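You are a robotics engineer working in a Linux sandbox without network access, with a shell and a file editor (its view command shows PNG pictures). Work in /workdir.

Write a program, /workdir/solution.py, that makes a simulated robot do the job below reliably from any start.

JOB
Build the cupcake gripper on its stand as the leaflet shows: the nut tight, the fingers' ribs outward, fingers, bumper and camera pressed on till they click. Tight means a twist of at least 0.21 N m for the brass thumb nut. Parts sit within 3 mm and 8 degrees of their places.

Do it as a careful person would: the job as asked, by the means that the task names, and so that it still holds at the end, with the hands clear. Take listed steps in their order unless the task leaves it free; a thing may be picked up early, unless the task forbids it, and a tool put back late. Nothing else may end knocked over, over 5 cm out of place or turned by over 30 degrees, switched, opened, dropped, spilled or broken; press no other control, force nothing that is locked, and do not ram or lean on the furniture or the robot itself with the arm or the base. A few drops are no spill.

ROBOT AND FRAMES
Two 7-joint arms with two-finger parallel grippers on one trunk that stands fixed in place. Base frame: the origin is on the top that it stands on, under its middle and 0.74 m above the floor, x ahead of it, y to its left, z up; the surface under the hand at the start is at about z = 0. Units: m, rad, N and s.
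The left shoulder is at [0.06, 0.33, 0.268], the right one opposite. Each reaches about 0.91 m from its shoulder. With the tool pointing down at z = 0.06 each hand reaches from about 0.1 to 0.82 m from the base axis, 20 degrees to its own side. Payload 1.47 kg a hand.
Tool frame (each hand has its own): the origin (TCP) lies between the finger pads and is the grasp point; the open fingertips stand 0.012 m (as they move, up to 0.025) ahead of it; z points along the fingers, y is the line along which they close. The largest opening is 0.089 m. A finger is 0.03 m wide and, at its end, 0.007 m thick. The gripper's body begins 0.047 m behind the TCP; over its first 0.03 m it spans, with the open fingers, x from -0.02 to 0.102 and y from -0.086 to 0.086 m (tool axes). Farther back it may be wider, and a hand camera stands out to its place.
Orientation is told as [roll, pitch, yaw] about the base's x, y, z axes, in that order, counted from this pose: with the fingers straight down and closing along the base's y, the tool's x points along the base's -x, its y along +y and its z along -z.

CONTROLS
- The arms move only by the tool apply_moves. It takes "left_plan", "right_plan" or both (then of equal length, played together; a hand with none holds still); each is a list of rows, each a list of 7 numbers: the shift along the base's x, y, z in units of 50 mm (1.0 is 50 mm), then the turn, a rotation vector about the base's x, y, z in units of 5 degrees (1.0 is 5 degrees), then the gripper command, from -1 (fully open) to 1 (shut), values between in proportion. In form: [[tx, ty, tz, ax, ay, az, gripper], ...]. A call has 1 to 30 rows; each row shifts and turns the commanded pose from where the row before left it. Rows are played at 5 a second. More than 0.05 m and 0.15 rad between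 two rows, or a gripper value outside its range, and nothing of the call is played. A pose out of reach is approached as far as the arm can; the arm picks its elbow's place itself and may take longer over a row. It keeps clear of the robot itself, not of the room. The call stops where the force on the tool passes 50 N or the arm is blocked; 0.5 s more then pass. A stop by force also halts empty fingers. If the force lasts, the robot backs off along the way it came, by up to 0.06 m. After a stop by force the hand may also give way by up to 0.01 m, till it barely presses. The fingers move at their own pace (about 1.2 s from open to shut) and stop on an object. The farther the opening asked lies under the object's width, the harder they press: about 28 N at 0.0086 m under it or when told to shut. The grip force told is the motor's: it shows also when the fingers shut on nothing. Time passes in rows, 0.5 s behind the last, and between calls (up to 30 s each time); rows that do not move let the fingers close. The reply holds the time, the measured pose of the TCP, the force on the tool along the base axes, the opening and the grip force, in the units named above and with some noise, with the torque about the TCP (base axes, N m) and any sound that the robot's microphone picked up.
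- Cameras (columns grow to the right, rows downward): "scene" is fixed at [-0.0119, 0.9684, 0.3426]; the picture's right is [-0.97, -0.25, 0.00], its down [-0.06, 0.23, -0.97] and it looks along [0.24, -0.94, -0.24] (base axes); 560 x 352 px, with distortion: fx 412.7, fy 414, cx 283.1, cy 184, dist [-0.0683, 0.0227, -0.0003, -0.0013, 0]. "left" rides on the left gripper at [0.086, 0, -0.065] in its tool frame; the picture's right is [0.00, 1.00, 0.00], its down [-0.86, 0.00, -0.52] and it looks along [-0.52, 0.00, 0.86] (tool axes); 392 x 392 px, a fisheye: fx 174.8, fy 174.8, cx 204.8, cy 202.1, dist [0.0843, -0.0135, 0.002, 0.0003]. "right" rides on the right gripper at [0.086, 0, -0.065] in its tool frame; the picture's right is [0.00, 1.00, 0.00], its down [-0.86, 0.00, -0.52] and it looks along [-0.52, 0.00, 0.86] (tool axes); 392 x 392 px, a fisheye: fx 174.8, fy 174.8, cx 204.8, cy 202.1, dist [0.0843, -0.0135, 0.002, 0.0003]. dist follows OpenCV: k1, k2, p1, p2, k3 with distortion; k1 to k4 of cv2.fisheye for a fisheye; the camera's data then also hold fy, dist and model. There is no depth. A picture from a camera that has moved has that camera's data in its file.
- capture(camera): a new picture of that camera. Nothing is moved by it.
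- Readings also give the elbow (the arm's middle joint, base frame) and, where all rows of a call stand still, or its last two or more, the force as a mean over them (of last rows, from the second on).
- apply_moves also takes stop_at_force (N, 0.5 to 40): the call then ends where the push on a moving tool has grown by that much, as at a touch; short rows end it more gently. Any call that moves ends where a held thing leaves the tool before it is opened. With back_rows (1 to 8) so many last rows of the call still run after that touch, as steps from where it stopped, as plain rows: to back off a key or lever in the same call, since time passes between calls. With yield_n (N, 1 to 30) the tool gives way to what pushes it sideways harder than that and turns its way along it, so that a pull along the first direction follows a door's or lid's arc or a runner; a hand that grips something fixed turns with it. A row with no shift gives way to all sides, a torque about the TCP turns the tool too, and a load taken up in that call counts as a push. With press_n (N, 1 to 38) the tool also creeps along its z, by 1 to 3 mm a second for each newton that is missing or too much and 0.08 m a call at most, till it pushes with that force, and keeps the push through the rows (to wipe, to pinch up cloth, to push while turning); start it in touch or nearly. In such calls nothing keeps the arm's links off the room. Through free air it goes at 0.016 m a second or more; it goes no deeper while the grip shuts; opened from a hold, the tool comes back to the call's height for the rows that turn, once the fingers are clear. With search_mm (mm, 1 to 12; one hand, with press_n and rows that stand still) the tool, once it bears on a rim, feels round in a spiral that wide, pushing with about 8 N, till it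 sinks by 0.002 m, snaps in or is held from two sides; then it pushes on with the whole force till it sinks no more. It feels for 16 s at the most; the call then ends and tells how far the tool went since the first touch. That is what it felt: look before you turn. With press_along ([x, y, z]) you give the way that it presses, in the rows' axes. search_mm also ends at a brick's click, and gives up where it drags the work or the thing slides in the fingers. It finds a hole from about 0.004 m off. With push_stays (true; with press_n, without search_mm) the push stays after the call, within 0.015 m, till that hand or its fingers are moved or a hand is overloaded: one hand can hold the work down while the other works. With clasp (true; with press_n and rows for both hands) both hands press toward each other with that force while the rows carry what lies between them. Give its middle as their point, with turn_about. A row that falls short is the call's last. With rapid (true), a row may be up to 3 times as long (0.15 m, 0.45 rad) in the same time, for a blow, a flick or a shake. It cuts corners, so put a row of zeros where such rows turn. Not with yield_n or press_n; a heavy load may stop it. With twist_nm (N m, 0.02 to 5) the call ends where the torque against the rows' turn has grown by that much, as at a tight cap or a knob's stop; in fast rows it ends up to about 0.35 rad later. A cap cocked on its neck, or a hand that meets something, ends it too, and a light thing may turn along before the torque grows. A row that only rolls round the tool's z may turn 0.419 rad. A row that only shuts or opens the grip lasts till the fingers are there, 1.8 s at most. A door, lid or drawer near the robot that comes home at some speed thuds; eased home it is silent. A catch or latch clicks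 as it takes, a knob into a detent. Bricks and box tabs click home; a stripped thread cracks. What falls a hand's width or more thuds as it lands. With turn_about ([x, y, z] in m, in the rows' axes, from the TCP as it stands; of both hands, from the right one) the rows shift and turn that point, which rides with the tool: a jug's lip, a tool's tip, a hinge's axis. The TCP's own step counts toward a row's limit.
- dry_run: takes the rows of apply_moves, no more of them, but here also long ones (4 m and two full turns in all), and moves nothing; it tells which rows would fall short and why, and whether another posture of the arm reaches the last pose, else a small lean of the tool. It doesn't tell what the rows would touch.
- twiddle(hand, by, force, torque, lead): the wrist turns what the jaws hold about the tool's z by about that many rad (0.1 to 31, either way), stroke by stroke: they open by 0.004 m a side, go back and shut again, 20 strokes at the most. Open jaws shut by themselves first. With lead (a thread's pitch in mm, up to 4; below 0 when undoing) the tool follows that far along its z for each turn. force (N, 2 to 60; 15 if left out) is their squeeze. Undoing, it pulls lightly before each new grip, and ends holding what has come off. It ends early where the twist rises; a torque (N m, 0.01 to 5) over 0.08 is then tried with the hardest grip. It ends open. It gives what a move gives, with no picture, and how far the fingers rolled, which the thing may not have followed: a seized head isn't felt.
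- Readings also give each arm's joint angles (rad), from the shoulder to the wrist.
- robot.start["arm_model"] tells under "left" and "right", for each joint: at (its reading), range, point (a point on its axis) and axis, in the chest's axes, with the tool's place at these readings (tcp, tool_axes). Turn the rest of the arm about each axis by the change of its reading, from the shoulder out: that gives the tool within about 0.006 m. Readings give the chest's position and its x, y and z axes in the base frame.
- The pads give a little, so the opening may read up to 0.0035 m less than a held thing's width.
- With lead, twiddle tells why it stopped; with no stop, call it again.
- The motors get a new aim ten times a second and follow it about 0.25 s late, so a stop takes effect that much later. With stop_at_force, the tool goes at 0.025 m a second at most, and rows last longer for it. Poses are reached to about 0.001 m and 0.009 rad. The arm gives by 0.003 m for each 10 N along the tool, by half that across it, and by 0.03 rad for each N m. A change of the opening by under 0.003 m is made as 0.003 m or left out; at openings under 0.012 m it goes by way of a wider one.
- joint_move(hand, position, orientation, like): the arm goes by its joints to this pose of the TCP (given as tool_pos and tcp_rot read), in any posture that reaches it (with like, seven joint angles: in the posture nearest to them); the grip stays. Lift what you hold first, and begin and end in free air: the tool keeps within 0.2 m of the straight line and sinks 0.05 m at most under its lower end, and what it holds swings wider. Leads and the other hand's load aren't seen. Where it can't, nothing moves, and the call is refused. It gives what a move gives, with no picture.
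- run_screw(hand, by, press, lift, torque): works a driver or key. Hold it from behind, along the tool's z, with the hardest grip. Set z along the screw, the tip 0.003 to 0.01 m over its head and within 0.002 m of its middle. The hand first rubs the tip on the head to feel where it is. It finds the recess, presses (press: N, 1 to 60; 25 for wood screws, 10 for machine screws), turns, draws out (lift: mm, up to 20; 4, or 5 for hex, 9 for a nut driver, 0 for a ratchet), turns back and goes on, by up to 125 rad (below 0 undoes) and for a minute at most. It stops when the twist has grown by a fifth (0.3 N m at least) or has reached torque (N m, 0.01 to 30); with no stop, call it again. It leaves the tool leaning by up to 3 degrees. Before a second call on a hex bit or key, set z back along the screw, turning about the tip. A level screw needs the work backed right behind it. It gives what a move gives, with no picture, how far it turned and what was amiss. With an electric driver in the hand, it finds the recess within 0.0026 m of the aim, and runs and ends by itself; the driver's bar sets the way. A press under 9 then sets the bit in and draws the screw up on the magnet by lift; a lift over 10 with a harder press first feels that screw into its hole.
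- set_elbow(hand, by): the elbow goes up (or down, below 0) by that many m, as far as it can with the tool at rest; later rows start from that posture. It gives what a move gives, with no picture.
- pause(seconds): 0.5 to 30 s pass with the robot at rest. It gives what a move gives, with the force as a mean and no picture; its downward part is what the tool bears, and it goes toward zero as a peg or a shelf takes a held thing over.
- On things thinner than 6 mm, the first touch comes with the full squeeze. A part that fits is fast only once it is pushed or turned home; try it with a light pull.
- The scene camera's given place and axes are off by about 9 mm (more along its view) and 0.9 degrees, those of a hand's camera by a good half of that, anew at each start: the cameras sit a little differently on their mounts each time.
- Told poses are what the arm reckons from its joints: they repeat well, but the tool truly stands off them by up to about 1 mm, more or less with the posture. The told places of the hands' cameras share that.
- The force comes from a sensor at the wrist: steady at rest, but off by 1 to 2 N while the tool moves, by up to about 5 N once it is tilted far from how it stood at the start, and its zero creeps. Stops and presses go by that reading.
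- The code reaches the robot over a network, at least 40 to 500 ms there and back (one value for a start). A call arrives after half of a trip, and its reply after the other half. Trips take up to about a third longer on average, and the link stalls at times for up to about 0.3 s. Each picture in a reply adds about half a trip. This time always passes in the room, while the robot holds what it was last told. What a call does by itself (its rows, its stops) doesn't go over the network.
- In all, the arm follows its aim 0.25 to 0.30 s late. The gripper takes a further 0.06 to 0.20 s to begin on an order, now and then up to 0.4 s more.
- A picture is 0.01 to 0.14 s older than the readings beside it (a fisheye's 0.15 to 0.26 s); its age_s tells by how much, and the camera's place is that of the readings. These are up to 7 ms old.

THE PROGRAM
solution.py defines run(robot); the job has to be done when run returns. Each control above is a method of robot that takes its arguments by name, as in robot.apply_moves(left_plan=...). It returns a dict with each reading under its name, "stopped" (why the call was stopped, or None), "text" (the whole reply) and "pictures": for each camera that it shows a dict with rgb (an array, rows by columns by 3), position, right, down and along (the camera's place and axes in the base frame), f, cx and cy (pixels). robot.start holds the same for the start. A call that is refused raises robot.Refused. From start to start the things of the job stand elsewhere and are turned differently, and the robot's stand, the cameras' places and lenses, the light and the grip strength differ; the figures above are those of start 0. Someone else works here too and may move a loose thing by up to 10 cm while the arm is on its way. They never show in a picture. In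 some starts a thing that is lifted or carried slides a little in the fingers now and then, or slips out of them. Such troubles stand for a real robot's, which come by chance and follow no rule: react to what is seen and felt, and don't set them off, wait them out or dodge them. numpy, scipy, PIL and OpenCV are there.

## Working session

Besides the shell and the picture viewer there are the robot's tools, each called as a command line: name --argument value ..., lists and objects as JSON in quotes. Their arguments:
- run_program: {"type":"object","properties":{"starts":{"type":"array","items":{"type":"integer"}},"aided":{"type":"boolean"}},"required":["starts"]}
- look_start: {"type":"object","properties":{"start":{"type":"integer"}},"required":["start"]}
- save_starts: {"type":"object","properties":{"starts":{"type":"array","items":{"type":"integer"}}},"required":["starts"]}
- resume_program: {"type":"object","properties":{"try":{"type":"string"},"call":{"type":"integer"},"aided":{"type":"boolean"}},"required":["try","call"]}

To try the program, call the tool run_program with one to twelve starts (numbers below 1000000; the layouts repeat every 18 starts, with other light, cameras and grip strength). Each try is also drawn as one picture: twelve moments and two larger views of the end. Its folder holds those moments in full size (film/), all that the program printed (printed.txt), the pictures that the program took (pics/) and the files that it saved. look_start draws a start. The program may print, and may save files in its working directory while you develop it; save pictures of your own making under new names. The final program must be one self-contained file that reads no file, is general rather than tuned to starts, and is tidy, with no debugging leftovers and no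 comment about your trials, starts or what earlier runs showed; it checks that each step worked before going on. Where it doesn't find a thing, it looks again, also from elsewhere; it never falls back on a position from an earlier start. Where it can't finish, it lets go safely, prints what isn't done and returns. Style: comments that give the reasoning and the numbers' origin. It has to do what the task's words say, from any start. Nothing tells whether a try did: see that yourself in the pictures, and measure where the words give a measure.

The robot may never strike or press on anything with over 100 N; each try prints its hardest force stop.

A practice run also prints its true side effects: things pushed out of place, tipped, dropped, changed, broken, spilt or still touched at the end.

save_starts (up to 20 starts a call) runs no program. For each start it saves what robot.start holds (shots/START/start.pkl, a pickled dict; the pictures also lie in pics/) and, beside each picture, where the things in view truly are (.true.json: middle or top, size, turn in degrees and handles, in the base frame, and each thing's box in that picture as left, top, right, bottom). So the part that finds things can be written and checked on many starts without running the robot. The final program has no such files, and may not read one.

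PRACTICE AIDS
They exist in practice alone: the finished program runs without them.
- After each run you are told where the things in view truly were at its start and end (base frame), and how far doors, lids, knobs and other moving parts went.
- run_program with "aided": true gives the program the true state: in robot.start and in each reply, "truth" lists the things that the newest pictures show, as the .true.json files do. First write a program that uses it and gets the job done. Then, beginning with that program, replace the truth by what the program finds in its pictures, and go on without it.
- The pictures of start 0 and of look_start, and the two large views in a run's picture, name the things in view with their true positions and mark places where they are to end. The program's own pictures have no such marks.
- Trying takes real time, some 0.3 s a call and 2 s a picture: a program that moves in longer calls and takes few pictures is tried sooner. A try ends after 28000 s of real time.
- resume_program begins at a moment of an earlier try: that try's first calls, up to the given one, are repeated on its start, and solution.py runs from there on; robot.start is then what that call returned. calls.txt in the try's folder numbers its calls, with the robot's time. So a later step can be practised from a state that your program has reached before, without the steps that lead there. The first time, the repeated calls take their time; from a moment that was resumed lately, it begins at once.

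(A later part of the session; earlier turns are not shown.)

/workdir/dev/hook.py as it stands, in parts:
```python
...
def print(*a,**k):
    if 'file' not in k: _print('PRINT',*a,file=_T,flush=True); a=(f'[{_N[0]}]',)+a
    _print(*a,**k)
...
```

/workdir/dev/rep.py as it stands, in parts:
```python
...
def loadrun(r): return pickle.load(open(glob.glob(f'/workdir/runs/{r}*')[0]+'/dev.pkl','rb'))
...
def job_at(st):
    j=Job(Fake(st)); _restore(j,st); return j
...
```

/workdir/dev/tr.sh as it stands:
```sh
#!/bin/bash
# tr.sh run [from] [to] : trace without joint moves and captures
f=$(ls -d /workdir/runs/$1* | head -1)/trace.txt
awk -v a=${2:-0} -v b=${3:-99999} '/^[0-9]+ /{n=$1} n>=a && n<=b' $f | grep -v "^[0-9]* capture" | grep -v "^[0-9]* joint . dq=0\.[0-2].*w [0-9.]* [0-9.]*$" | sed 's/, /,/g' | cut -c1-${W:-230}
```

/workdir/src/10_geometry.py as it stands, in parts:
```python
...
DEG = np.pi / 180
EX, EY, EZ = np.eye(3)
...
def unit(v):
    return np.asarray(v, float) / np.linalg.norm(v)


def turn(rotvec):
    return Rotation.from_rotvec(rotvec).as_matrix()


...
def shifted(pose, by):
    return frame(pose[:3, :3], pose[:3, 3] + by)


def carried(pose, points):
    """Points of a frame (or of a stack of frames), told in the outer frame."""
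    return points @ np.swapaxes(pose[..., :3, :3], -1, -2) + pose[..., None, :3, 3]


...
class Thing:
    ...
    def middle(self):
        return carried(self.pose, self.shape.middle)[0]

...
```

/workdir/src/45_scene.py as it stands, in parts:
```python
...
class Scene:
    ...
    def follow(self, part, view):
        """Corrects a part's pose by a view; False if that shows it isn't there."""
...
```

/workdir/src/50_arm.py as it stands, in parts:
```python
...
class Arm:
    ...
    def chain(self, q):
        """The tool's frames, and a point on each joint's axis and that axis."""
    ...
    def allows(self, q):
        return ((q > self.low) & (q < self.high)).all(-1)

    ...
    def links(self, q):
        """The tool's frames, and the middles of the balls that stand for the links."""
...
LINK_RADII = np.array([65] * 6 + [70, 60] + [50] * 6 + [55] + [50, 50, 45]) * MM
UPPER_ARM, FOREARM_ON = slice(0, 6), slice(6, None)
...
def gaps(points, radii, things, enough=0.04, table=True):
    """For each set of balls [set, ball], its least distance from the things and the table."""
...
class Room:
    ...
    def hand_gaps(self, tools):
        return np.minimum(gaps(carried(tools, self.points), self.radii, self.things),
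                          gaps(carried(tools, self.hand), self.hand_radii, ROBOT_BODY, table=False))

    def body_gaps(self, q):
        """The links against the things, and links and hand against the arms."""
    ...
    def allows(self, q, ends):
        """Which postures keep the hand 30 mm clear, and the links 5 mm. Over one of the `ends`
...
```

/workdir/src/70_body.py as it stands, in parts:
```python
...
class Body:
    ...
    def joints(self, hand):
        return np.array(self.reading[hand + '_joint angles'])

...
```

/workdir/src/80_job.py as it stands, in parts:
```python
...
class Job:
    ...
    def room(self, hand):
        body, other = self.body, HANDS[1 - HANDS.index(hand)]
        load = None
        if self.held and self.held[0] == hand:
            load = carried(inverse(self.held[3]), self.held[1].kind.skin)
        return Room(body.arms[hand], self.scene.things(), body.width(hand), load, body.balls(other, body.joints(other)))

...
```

```bash
cd /workdir; W=220 dev/tr.sh 016_start4 470 530 | sed 's/Tz [-0-9.]*//' | head -70; echo ------; W=220 dev/tr.sh 016_start5 370 400 | sed 's/Tz [-0-9.]*//' | head -50
```

```text
470 apply r n=3 d=[0.0,0.0,0.0] g=0.01 p [224.8,-503.4,88.2] r [-0.2,0.0,117.3] F [0.3,0.4,-0.1]  w 44.1 0.0
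    ~ finger@[211.2,-474.7,11.2] y-152 r2 d0.19 by 2.4  truth[0.8,-0.3,-0.2] yaw-153.0 tilt92
472 apply r stop_a=5 n=5 d=[-1.1,-0.0,-48.1] g=0.01 p [223.7,-503.3,40.2] r [0.3,0.0,117.9] F [0.2,0.2,0.0]  w 44.1 0.0
473 apply r stop_a=5 n=6 d=[-0.0,-0.1,-12.1] g=0.01 p [224.1,-503.8,28.5] r [-0.2,-0.2,118.5] F [0.2,0.2,-0.2]  w 44.1 0.1
474 apply r stop_a=5 n=2 d=[-0.4,0.4,-0.4] g=0.01 p [223.3,-502.8,28.4] r [0.3,0.0,117.9] F [0.1,0.3,0.0]  w 44.1 0.1
475 apply r stop_a=5 n=2 d=[0.4,-0.6,-0.3] g=0.01 p [223.9,-503.7,27.4] r [-0.4,0.3,118.0] F [0.3,0.0,-0.5]  w 44.1 0.0
476 apply r n=3 d=[0.0,0.0,0.0] g=1.0 p [223.8,-503.6,27.3] r [-0.4,0.3,118.0] F [0.0,0.0,-0.2]  w 18.0 25.6
477 apply r n=6 d=[-0.1,0.2,60.8] g=1.0 p [223.9,-503.7,88.7] r [0.1,-0.1,117.9] F [0.2,0.0,-0.4]  w 18.0 26.1
    HELD finger@[399.8,99.5,62.0] y-30 r2 d0.00 tilt92  truth[2.2,-0.5,-1.0] yaw-30.0 tilt94
483 apply r stop_a=5 n=4 d=[0.2,0.6,-42.9] g=1.0 p [419.2,126.7,35.9] r [-0.1,0.2,-120.0] F [0.4,-0.1,-0.5]  w 18.0 25.8
484 apply r stop_a=3 n=9 d=[-1.0,-0.1,-11.5] g=1.0 p [417.9,126.9,28.7] r [0.3,-0.5,-120.0] F [0.3,0.0,0.9]  w 18.0 25.9 stopped in row 8 (right hand): FORCE
485 apply r n=3 d=[0.0,0.0,0.0] g=0.1 p [417.9,126.9,28.7] r [0.3,-0.5,-120.0] F [0.3,-0.1,0.0]  w 40.0 0.0
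486 apply r n=5 d=[0.0,0.0,60.0] g=0.1 p [417.4,126.5,88.5] r [0.3,-0.5,-120.0] F [0.3,0.1,0.1]  w 40.0 0.1
    ~ finger@[402.2,100.2,11.2] y-29 r2 d0.19 by 2.9  truth[-0.2,-1.2,-0.2] yaw-30.0 tilt92
STATE 487 finger
CHOSE finger@[402.2,100.2,11.2] y-29 r2 d0.19 left pinch1 lean26 open44 cost1.1/3.1 final=False goal[241.3,-277.7,0.0] cpu84
493 joint l dq=0.51 q=[-0.4,0.0,0.5,2.1,-0.4,1.1,0.2] p [500.0,391.4,195.9] r [-21.3,-5.8,178.2] F [0.8,0.7,-0.4]  w 36.0 0.1
495 apply l n=3 d=[0.0,0.0,0.0] g=0.01 p [423.9,147.2,93.6] r [0.1,-25.8,60.6] F [0.9,0.9,-0.4]  w 44.1 0.0
    ~ finger@[401.4,99.1,11.2] y-31 r2 d0.11 by 1.7  truth[0.6,-0.1,-0.2] yaw-30.0 tilt92
497 apply l stop_a=5 n=5 d=[-0.3,-1.8,-59.8] g=0.01 p [423.5,144.8,33.9] r [0.1,-25.8,59.6] F [0.5,1.1,-0.2]  w 44.1 0.0
498 apply l stop_a=5 n=3 d=[-9.5,-25.7,-0.1] g=0.01 p [413.6,119.4,34.1] r [0.0,-26.3,59.1] F [0.8,1.0,-0.4]  w 44.1 0.1
499 apply l stop_a=5 n=2 d=[0.4,-0.3,-0.3] g=0.01 p [414.1,118.8,33.9] r [0.1,-25.8,59.6] F [0.6,1.3,-0.4]  w 44.1 0.1
500 apply l stop_a=5 n=5 d=[-4.3,-11.0,-0.1] g=0.01 p [409.2,108.1,34.1] r [-0.5,-25.7,59.8] F [0.9,1.1,-0.6]  w 44.1 0.0
501 apply l stop_a=5 n=2 d=[0.6,-0.3,-0.3] g=0.01 p [410.1,107.5,33.9] r [0.1,-25.8,59.1] F [0.5,1.2,-0.7]  w 44.1 0.2
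502 apply l n=3 d=[0.0,0.0,0.0] g=1.0 p [410.2,107.3,34.2] r [0.0,-25.8,59.1] F [1.1,1.0,0.9]  w 18.0 25.6
503 apply l n=4 d=[10.0,28.7,2.6] g=1.0 p [419.8,137.1,36.2] r [0.1,-25.8,59.5] F [0.6,1.0,-0.8]  w 18.0 26.3
504 apply l n=6 d=[0.4,-1.1,60.6] g=1.0 p [420.7,135.9,96.8] r [0.1,-25.8,59.5] F [0.9,1.0,-0.9]  w 18.0 25.8
    HELD finger@[240.0,-279.4,87.7] y60 r0 d0.00 tilt0  truth[-0.0,0.4,0.3] yaw61.0 tilt1
510 apply l stop_a=5 n=4 d=[0.0,-0.5,-41.3] g=1.0 p [221.8,-267.4,34.3] r [0.4,66.2,150.1] F [0.9,1.4,-0.4]  w 18.0 26.3
511 apply l stop_a=3 n=9 d=[0.1,0.6,-11.4] g=1.0 p [222.2,-267.3,27.0] r [-1.1,65.8,148.8] F [1.2,1.3,0.6]  w 18.0 26.2 stopped in row 9 (left hand): FORCE
512 apply l n=3 d=[0.0,0.0,0.0] g=0.1 p [222.2,-267.3,27.0] r [-1.1,65.8,148.8] F [1.3,1.5,-0.2]  w 40.0 0.0
513 apply l n=5 d=[-47.4,27.4,24.5] g=0.1 p [213.7,-262.7,31.0] r [-1.1,65.8,148.8] F [1.0,1.8,-0.5]  w 40.0 0.1 left hand out of reach,approached as far as the arm can: row 1 (row 1: the arm would meet the robot
    ~ finger@[240.5,-279.3,38.5] y61 r0 d0.11 by 1.4  truth[0.5,-0.7,0.5] yaw60.0 tilt0
STATE 514 finger
CHOSE finger@[240.5,-279.3,38.5] y61 r0 d0.11 left pinch0 lean0 open40 cost0.2/0.1 final=True goal[383.8,-80.8,97.0] cpu97
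PRINT Trying again: the left arm has no free way.
STATE 514 finger
CHOSE finger@[240.5,-279.3,38.5] y61 r0 d0.11 left pinch0 lean0 open40 cost0.1/0.2 final=True goal[383.8,-80.8,97.0] cpu98
PRINT Trying again: the left arm has no free way.
STATE 514 finger
CHOSE finger@[240.5,-279.3,38.5] y61 r0 d0.11 left pinch0 lean10 open40 cost0.2/0.4 final=False goal[402.3,101.3,0.0] cpu101
PRINT Trying again: the left arm has no free way.
STATE 514 finger
CHOSE finger@[240.5,-279.3,38.5] y61 r0 d0.11 left pinch0 lean10 open40 cost0.3/0.1 final=False goal[402.6,100.0,0.0] cpu105
PRINT Trying again: the left arm has no free way.
STATE 514 finger
CHOSE finger@[240.5,-279.3,38.5] y61 r0 d0.11 right pinch0 lean10 open40 cost3.0/0.0 final=False goal[401.3,102.3,0.0] cpu107
PRINT Trying again: the left arm has no free way.
STATE 514 finger
CHOSE finger@[240.5,-279.3,38.5] y61 r0 d0.11 right pinch0 lean10 open40 cost3.0/0.0 final=False goal[401.3,102.3,0.0] cpu110
PRINT Trying again: the left arm has no free way.
STATE 514 finger
CHOSE finger@[240.5,-279.3,38.5] y61 r0 d0.11 right pinch0 lean10 open40 cost3.0/0.0 final=False goal[401.3,102.3,0.0] cpu113
PRINT Trying again: the left arm has no free way.
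STATE 514 finger
CHOSE finger@[240.5,-279.3,38.5] y61 r0 d0.11 right pinch0 lean10 open40 cost3.0/0.0 final=False goal[401.3,102.3,0.0] cpu115
PRINT Trying again: the left arm has no free way.
STATE 514 finger
CHOSE finger@[240.5,-279.3,38.5] y61 r0 d0.11 right pinch0 lean10 open40 cost3.0/0.0 final=False goal[401.3,102.3,0.0] cpu118
PRINT Trying again: the left arm has no free way.
STATE 514 finger
CHOSE finger@[240.5,-279.3,38.5] y61 r0 d0.11 right pinch0 lean10 open40 cost3.0/0.0 final=False goal[401.3,102.3,0.0] cpu121
PRINT Trying again: the left arm has no free way.
STATE 514 finger
CHOSE finger@[240.5,-279.3,38.5] y61 r0 d0.11 right pinch0 lean10 open40 cost3.0/0.0 final=False goal[401.3,102.3,0.0] cpu124
PRINT Trying again: the left arm has no free way.
STATE 514 finger
CHOSE finger@[240.5,-279.3,38.5] y61 r0 d0.11 right pinch0 lean10 open40 cost3.0/0.0 final=False goal[401.3,102.3,0.0] cpu126
PRINT Trying again: the left arm has no free way.
STATE 514 finger
------
370 apply l n=5 d=[0.0,0.0,60.0] g=-0.08 p [339.4,-29.8,191.8] r [-0.3,0.4,120.0] F [-0.2,0.4,0.1]  w 47.5 0.0
INSPECT True bumper@[340.8,-29.3,122.5] y15 r0 d0.17 [0.94 1.  ]  truth[-0.8,-0.7,0.5] yaw-160.0 tilt0 hub hub@[339.8,-29.9,73.5] y-1 r0 d0.16  truth[0.2,-0.1,0.5] yaw-91.0 tilt0
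STATE 371 finger
CHOSE finger@[179.4,-48.9,11.2] y-42 r2 d0.25 left pinch1 lean26 open44 cost0.3/1.8 final=False goal[380.0,-217.3,0.0] cpu64
374 apply l n=3 d=[0.0,0.0,0.0] g=0.01 p [171.4,-61.7,87.6] r [0.1,-25.9,47.7] F [-0.3,0.4,0.1]  w 43.6 0.0
    ~ finger@[178.5,-47.9,11.2] y-43 r2 d0.16 by 2.0  truth[-1.5,-2.1,-0.2] yaw-43.0 tilt92
376 apply l stop_a=5 n=5 d=[13.2,16.6,-43.0] g=0.01 p [184.9,-45.1,44.7] r [0.1,-26.0,46.7] F [-0.1,0.2,-0.2]  w 43.6 0.0
377 apply l stop_a=5 n=5 d=[3.2,3.8,-10.9] g=0.01 p [187.5,-41.6,34.3] r [0.1,-26.0,46.7] F [0.0,0.0,0.2]  w 43.6 0.1
378 apply l stop_a=5 n=2 d=[0.6,0.3,-0.5] g=0.01 p [188.4,-40.5,33.2] r [-0.3,-25.5,46.4] F [-0.1,0.1,-0.1]  w 43.6 0.0
379 apply l stop_a=5 n=2 d=[-0.3,-0.8,0.6] g=0.01 p [188.3,-42.5,34.0] r [0.1,-26.0,46.7] F [0.0,0.3,0.0]  w 43.6 0.1
380 apply l n=3 d=[0.0,0.0,0.0] g=1.0 p [188.2,-42.5,35.0] r [0.2,-26.1,46.7] F [-0.4,0.8,2.5]  w 18.0 28.1
381 apply l n=5 d=[-0.1,1.2,58.8] g=1.0 p [187.8,-40.8,93.3] r [0.0,-25.9,46.6] F [-0.3,0.1,-0.7]  w 18.0 28.4
    HELD finger@[380.5,-219.0,87.2] y90 r0 d0.00 tilt0  truth[-0.5,1.0,1.8] yaw91.0 tilt1
388 apply l stop_a=5 n=4 d=[-0.5,-1.0,-40.7] g=1.0 p [355.9,-218.7,35.0] r [1.1,65.8,-179.0] F [0.1,-0.8,0.4]  w 18.0 28.3
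389 apply l stop_a=3 n=9 d=[1.0,1.0,-11.5] g=1.0 p [356.9,-218.0,25.5] r [-0.5,65.9,179.6] F [0.2,-0.6,1.0]  w 18.0 28.1 stopped in row 9 (left hand): FORCE
390 apply l n=3 d=[0.0,0.0,0.0] g=0.1 p [356.9,-218.0,25.4] r [-0.5,65.8,179.6] F [0.1,-0.4,0.5]  w 40.0 0.0
391 apply l n=5 d=[-54.8,0.0,24.5] g=0.1 p [302.3,-218.1,50.4] r [-0.5,65.9,179.6] F [0.1,-0.7,0.5]  w 40.0 0.1
    ~ finger@[381.0,-218.2,38.5] y93 r0 d0.16 by 3.3  truth[-1.0,-0.8,0.5] yaw91.0 tilt0
STATE 392 finger
CHOSE finger@[381.0,-218.2,38.5] y93 r0 d0.16 left pinch0 lean0 open40 cost0.0/0.1 final=True goal[340.6,14.1,97.0] cpu69
PRINT Trying again: the left arm has no free way.
STATE 392 finger
CHOSE finger@[381.0,-218.2,38.5] y93 r0 d0.16 right pinch0 lean0 open40 cost0.7/0.1 final=True goal[340.6,14.1,97.0] cpu72
PRINT Trying again: the left arm has no free way.
STATE 392 finger
CHOSE finger@[381.0,-218.2,38.5] y93 r0 d0.16 right pinch0 lean0 open40 cost0.7/0.1 final=True goal[340.6,14.1,97.0] cpu75
PRINT Trying again: the left arm has no free way.
STATE 392 finger
CHOSE finger@[381.0,-218.2,38.5] y93 r0 d0.16 right pinch0 lean0 open40 cost0.7/0.1 final=True goal[340.6,14.1,97.0] cpu78
PRINT Trying again: the left arm has no free way.
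STATE 392 finger
CHOSE finger@[381.0,-218.2,38.5] y93 r0 d0.16 right pinch0 lean0 open40 cost0.7/0.1 final=True goal[340.6,14.1,97.0] cpu81
PRINT Trying again: the left arm has no free way.
STATE 392 finger
CHOSE finger@[381.0,-218.2,38.5] y93 r0 d0.16 right pinch0 lean0 open40 cost0.7/0.1 final=True goal[340.6,14.1,97.0] cpu83
PRINT Trying again: the left arm has no free way.
STATE 392 finger
CHOSE finger@[381.0,-218.2,38.5] y93 r0 d0.16 right pinch0 lean0 open40 cost0.7/0.1 final=True goal[340.6,14.1,97.0] cpu86
PRINT Trying again: the left arm has no free way.
STATE 392 finger
CHOSE finger@[381.0,-218.2,38.5] y93 r0 d0.16 right pinch0 lean0 open40 cost0.7/0.1 final=True goal[340.6,14.1,97.0] cpu88
PRINT Trying again: the left arm has no free way.
STATE 392 finger
CHOSE finger@[381.0,-218.2,38.5] y93 r0 d0.16 right pinch0 lean0 open40 cost0.7/0.1 final=True goal[340.6,14.1,97.0] cpu91
PRINT Trying again: the left arm has no free way.
STATE 392 finger
CHOSE finger@[381.0,-218.2,38.5] y93 r0 d0.16 right pinch0 lean0 open40 cost0.7/0.1 final=True goal[340.6,14.1,97.0] cpu94
PRINT Trying again: the left arm has no free way.
STATE 392 finger
CHOSE finger@[381.0,-218.2,38.5] y93 r0 d0.16 right pinch0 lean0 open40 cost0.7/0.1 final=True goal[340.6,14.1,97.0] cpu97
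```

```bash
cd /workdir; export OMP_NUM_THREADS=1; grep -n "^513\|^50[5-9]" runs/016_start4/trace.txt | cut -c1-400; grep "^38[2-7]" runs/016_start5/trace.txt | cut -c1-300; cat > tmp/nw.py <<'E'
exec(open('dev/rep.py').read())
for r,n in (('016_start4',514),('016_start5',392)):
    D=loadrun(r); j=job_at(D['states'][n]); hand='left'
    q=j.body.joints(hand); arm=j.body.arms[hand]; room=j.room(hand)
    print(r,q,'low',arm.low.round(2),'high',arm.high.round(2),arm.allows(q))
    t=arm.chain(q)[0]; print('hand',room.hand_gaps(t),'body',room.body_gaps(q[None]))
    tool,balls=arm.links(q[None]); print((balls[0]*1000).round(0))
    for th in room.things:
        g=gaps(balls[:,FOREARM_ON],LINK_RADII[FOREARM_ON],[th],table=False)[0]; h=gaps(carried(t,room.points),room.radii,[th],table=False)[0]
        if min(g,h)<0.04: print('  ',getattr(th,'kind',None) and th.kind.name,th.middle.round(3),g,h)
    goal=np.r_[j.rest[hand][:6],q[6]]
    both=np.array([q,goal]); tools=arm.chain(both)[0]; ends=list(zip(tools,room.hand_gaps(tools),room.body_gaps(both)))
    dirs=[EZ]+[turn(a*EZ)@unit((2,0,1)) for a in np.arange(0,360,45)*DEG]
    for d in dirs:
        trail,_=arm.follow([q],[shifted(t[0],far*d) for far in np.arange(1,13)*0.02]); tr=trail[:,0]
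        print(d.round(2),arm.allows(tr).astype(int),room.allows(tr,ends).astype(int),(room.hand_gaps(arm.chain(tr)[0])*1000).round(0),(room.body_gaps(tr)*1000).round(0))
E
python3 tmp/nw.py
```

```text
633:505 joint l dq=0.02 q=[0.7, -0.2, 0.1, 2.0, -0.4, 1.5, -1.3] p [420.5, 135.8, 337.3] r [-0.2, -25.7, 59.8] F [0.7, 0.9, -0.5] Tz 0.0 w 18.0 26.3
634:506 joint l dq=0.03 q=[0.6, 0.2, 0.4, 1.9, -1.3, 1.1, 0.4] p [530.3, -31.8, 291.9] r [-59.1, 2.1, 110.4] F [0.9, 1.5, -0.6] Tz -0.15 w 18.0 25.2
635:507 joint l dq=0.02 q=[0.6, 0.6, 0.7, 1.8, -2.1, 0.8, 2.1] p [436.6, -267.2, 183.2] r [-0.2, 66.0, 149.7] F [1.0, 1.3, -0.6] Tz -0.22 w 18.0 26.2
636:508 joint l dq=0.03 q=[0.9, 0.7, 0.7, 2.0, -2.0, 1.3, 2.4] p [221.9, -266.3, 75.2] r [0.3, 65.7, 150.4] F [0.7, 1.4, -0.8] Tz -0.21 w 18.0 25.7
637:509 capture left
642:513 apply l n=5 d=[-47.4, 27.4, 24.5] g=0.1 p [213.7, -262.7, 31.0] r [-1.1, 65.8, 148.8] F [1.0, 1.8, -0.5] Tz -0.27 w 40.0 0.1 left hand out of reach, approached as far as the arm can: row 1 (row 1: the arm would meet the robot's body; short by 0.005 m and 0.0 rad)
382 joint l dq=0.01 q=[1.3, 0.1, 0.1, 2.2, -0.4, 1.2, -0.7] p [187.3, -41.2, 153.8] r [-0.1, -25.8, 46.7] F [-0.3, 0.4, -0.5] Tz -0.06 w 18.0 28.1
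383 joint l dq=0.01 q=[0.6, -0.3, 0.1, 2.1, -0.2, 1.4, -0.7] p [359.6, 128.6, 292.3] r [-3.0, -14.4, 99.2] F [-0.3, 0.7, -0.3] Tz -0.03 w 18.0 28.4
384 joint l dq=0.01 q=[0.0, -0.6, -0.0, 2.0, -0.0, 1.7, -0.6] p [343.9, 330.3, 411.2] r [0.1, 0.0, 143.7] F [-0.1, 0.6, -0.4] Tz -0.02 w 18.0 28.8
385 joint l dq=0.09 q=[0.6, 0.1, 0.1, 1.9, -0.7, 1.4, 0.9] p [508.5, 158.0, 293.4] r [-38.5, 17.8, 173.3] F [0.1, 0.1, -0.5] Tz -0.01 w 18.0 27.9
386 joint l dq=0.0 q=[1.4, 0.7, 0.0, 1.8, -1.4, 1.1, 2.4] p [357.4, -216.7, 75.2] r [-0.5, 65.9, 179.6] F [0.3, -0.7, 0.4] Tz 0.05 w 18.0 28.0
387 capture left
016_start4 [ 0.963  0.859  0.695  1.977 -2.096  1.337  2.466] low [-2.9  -1.87 -2.9   0.55 -2.9   0.2  -2.9 ] high [2.9  1.91 2.9  3.01 2.9  2.96 2.9 ] True
hand [0.0066765] body [0.0281323]
[[  60.  330.  268.]
 [  85.  294.  306.]
 [ 111.  257.  345.]
 [ 136.  221.  383.]
 [ 162.  184.  421.]
 [ 187.  148.  459.]
 [ 174.  107.  429.]
 [ 198.   39.  458.]
 [ 171.    7.  403.]
 [ 153.  -15.  367.]
 [ 135.  -36.  331.]
 [ 117.  -57.  295.]
 [ 100.  -79.  259.]
 [  82. -100.  223.]
 [  64. -122.  186.]
 [  19. -150.  132.]
 [  57. -172.  112.]
 [  96. -194.   92.]]
   None [-0.095  0.     0.475] 0.028132304528200577 0.04
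   None [ 0.044 -0.33   0.165] 0.036937335100730925 0.023071797527991964
   finger [ 0.24  -0.279  0.039] 0.04 0.006862249085386598
[0. 0. 1.] [1 1 1 1 1 1 1 1 1 1 1 1] [1 1 1 0 0 0 0 0 0 0 0 0] [ 8.  5.  6. 10. 28. 28. 28. 28. 28. 28. 28. 28.] [ 26.  31.  17.   5.  -6. -16. -22. -24. -22. -25. -27. -25.]
[0.89 0.   0.45] [1 1 1 1 1 1 1 1 1 1 1 1] [0 0 0 0 0 0 0 0 0 0 0 0] [ 0. -8. -7. -6. -4.  7. 18. 28. 27. 26. 24. 25.] [34. 33. 40. 40. 40. 40. 40. 40. 22. 28. 23. 16.]
[0.63 0.63 0.45] [1 1 1 1 1 1 1 1 1 1 1 1] [0 0 1 1 0 0 0 0 0 0 0 0] [ -5.  -1.  16.  21.  18.  12.  -0. -11.  -8. -10.  -9. -11.] [26. 20. 29. 17. 12. 14. 26. 38. 29. 28. 21. 12.]
[0.   0.89 0.45] [1 1 1 1 1 1 1 1 1 1 1 1] [0 0 0 0 0 0 0 0 0 0 0 0] [ 3. 11. 20. 31. 17. 12. 10. 13. 10. 12. 12. 12.] [ 24.  12.  -3.  -1. -12. -29. -46. -44. -42. -40. -25.  -7.]
[-0.63  0.63  0.45] [1 1 1 1 1 1 1 1 1 1 1 1] [1 1 0 0 0 0 0 0 0 0 0 0] [ 11.  23.  27.  33.  40.  28.  18.   8.   3.  -7. -16. -21.] [ 17.   6.  -5. -16. -26. -35. -45. -55. -64. -58. -45. -32.]
[-0.89  0.    0.45] [1 1 1 1 1 1 1 1 1 1 1 1] [1 0 0 0 0 0 0 0 0 0 0 0] [  9.  -1. -13. -21. -20. -18. -15. -17. -20. -16.  -6.   9.] [ 28.  22.   9.   6.  -3. -14. -22. -25. -25. -21. -24. -35.]
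[-0.63 -0.63  0.45] [1 1 1 1 1 1 1 1 1 1 1 1] [0 0 0 0 0 0 0 0 0 0 0 0] [ -2.  -7. -22. -39. -52. -45. -51. -49. -52. -45. -52. -50.] [ 34.  19.   5.  -5. -22. -38. -52. -66. -77. -78. -68. -53.]
[-0.   -0.89  0.45] [1 1 1 1 1 1 1 1 1 1 1 1] [0 0 0 0 0 0 0 0 0 0 0 0] [ -3.  -7. -16. -27. -42. -51. -44. -36. -28. -25. -19.  -9.] [  31.   14.   -3.  -18.  -33.  -46.  -63.  -81.  -92.  -95. -110. -125.]
[ 0.63 -0.63  0.45] [1 1 1 1 1 1 1 1 1 1 1 1] [0 0 0 0 0 0 0 0 0 0 0 0] [ 4.  2. -1. -1. -2.  6. -3.  3. 12. 28. 40. 40.] [ 37.  35.  28.  14.   0. -13. -23. -32. -37. -39. -37. -32.]
016_start5 [ 1.449  0.775  0.051  1.752 -1.405  1.211  2.473] low [-2.9  -1.87 -2.9   0.55 -2.9   0.2  -2.9 ] high [2.9  1.91 2.9  3.01 2.9  2.96 2.9 ] True
hand [0.02679079] body [0.01205731]
[[  60.  330.  268.]
 [  65.  289.  310.]
 [  70.  249.  352.]
 [  75.  208.  394.]
 [  80.  167.  436.]
 [  85.  127.  477.]
 [  87.   89.  441.]
 [  94.   26.  485.]
 [  95.  -13.  430.]
 [  96.  -40.  392.]
 [  97.  -66.  355.]
 [  98.  -92.  318.]
 [  99. -119.  280.]
 [ 100. -145.  243.]
 [ 101. -172.  206.]
 [  76. -218.  151.]
 [ 120. -218.  132.]
 [ 165. -218.  112.]]
   None [ 0.044 -0.33   0.165] 0.0163878970079864 0.04
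[0. 0. 1.] [1 1 1 1 1 1 1 1 1 1 1 1] [0 0 0 0 0 0 0 0 0 0 0 0] [40. 40. 40. 40. 40. 40. 40. 40. 40. 40. 40. 40.] [ -2. -14. -24. -32. -36. -37. -37. -42. -43. -43. -47. -48.]
[0.89 0.   0.45] [1 1 1 1 1 1 1 1 1 1 1 1] [0 0 0 0 0 0 0 0 1 1 1 1] [23.  7.  4.  5.  5. 13. 25. 24. 32. 40. 40. 40.] [ 9.  8.  9. 13. 19. 28. 38. 40. 40. 40. 40. 40.]
[0.63 0.63 0.45] [1 1 1 1 1 1 1 1 1 1 1 1] [1 0 0 0 0 0 0 0 0 0 0 0] [29. 16. 14. 14.  9.  4.  2.  6.  8. 12. 15.  6.] [17. 24. 32. 40. 40. 40. 40. 40. 40. 34. 40. 40.]
[0.   0.89 0.45] [1 1 1 1 1 1 1 1 1 1 1 1] [1 0 0 0 0 0 0 0 0 0 0 0] [36. 30. 26. 23.  7.  2.  5.  3.  1.  4.  8.  8.] [19. 28. 39. 40. 40. 29. 21. 16. 18. 21. 23. 25.]
[-0.63  0.63  0.45] [1 1 1 1 1 1 1 1 1 1 1 1] [1 1 1 1 1 0 0 0 0 0 0 0] [ 36.  40.  37.  38.  39.  40.  39.  26.  18.  11.  -2. -15.] [ 14.  19.  26.  22.  14.   3.  -9. -22. -34. -44. -53. -62.]
[-0.89  0.    0.45] [1 1 1 1 1 1 1 1 1 1 1 1] [0 0 0 0 0 0 0 0 0 0 0 0] [ 36.  32.  22.  14.  11.   8.   6.   6.  -2.  -9. -10.  -6.] [  5.   0.  -2.  -2.  -3. -11. -18. -20. -24. -27. -29. -33.]
[-0.63 -0.63  0.45] [1 1 1 1 1 1 1 1 1 1 1 1] [0 0 0 0 0 0 0 0 0 0 0 0] [ 36.  23.   6. -12. -29. -44. -47. -52. -51. -51. -48. -47.] [ -4. -19. -32. -43. -51. -58. -68. -80. -82. -73. -78. -79.]
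[-0.   -0.89  0.45] [1 1 1 1 1 1 1 1 1 0 0 0] [0 0 0 0 0 0 0 0 0 0 0 0] [36. 39. 33. 30. 33. 31. 27. 24. 25. 28. 23. 26.] [  -7.  -25.  -42.  -58.  -73.  -85.  -92. -106. -118. -126. -125. -130.]
[ 0.63 -0.63  0.45] [1 1 1 1 1 1 1 1 1 1 1 0] [0 0 0 0 0 0 0 0 0 0 1 1] [28. 16.  4.  6. 14. 19. 40. 40. 40. 40. 40. 40.] [ -1. -13. -22. -29. -33. -33. -30. -24. -15.  -4.   9.  21.]
```

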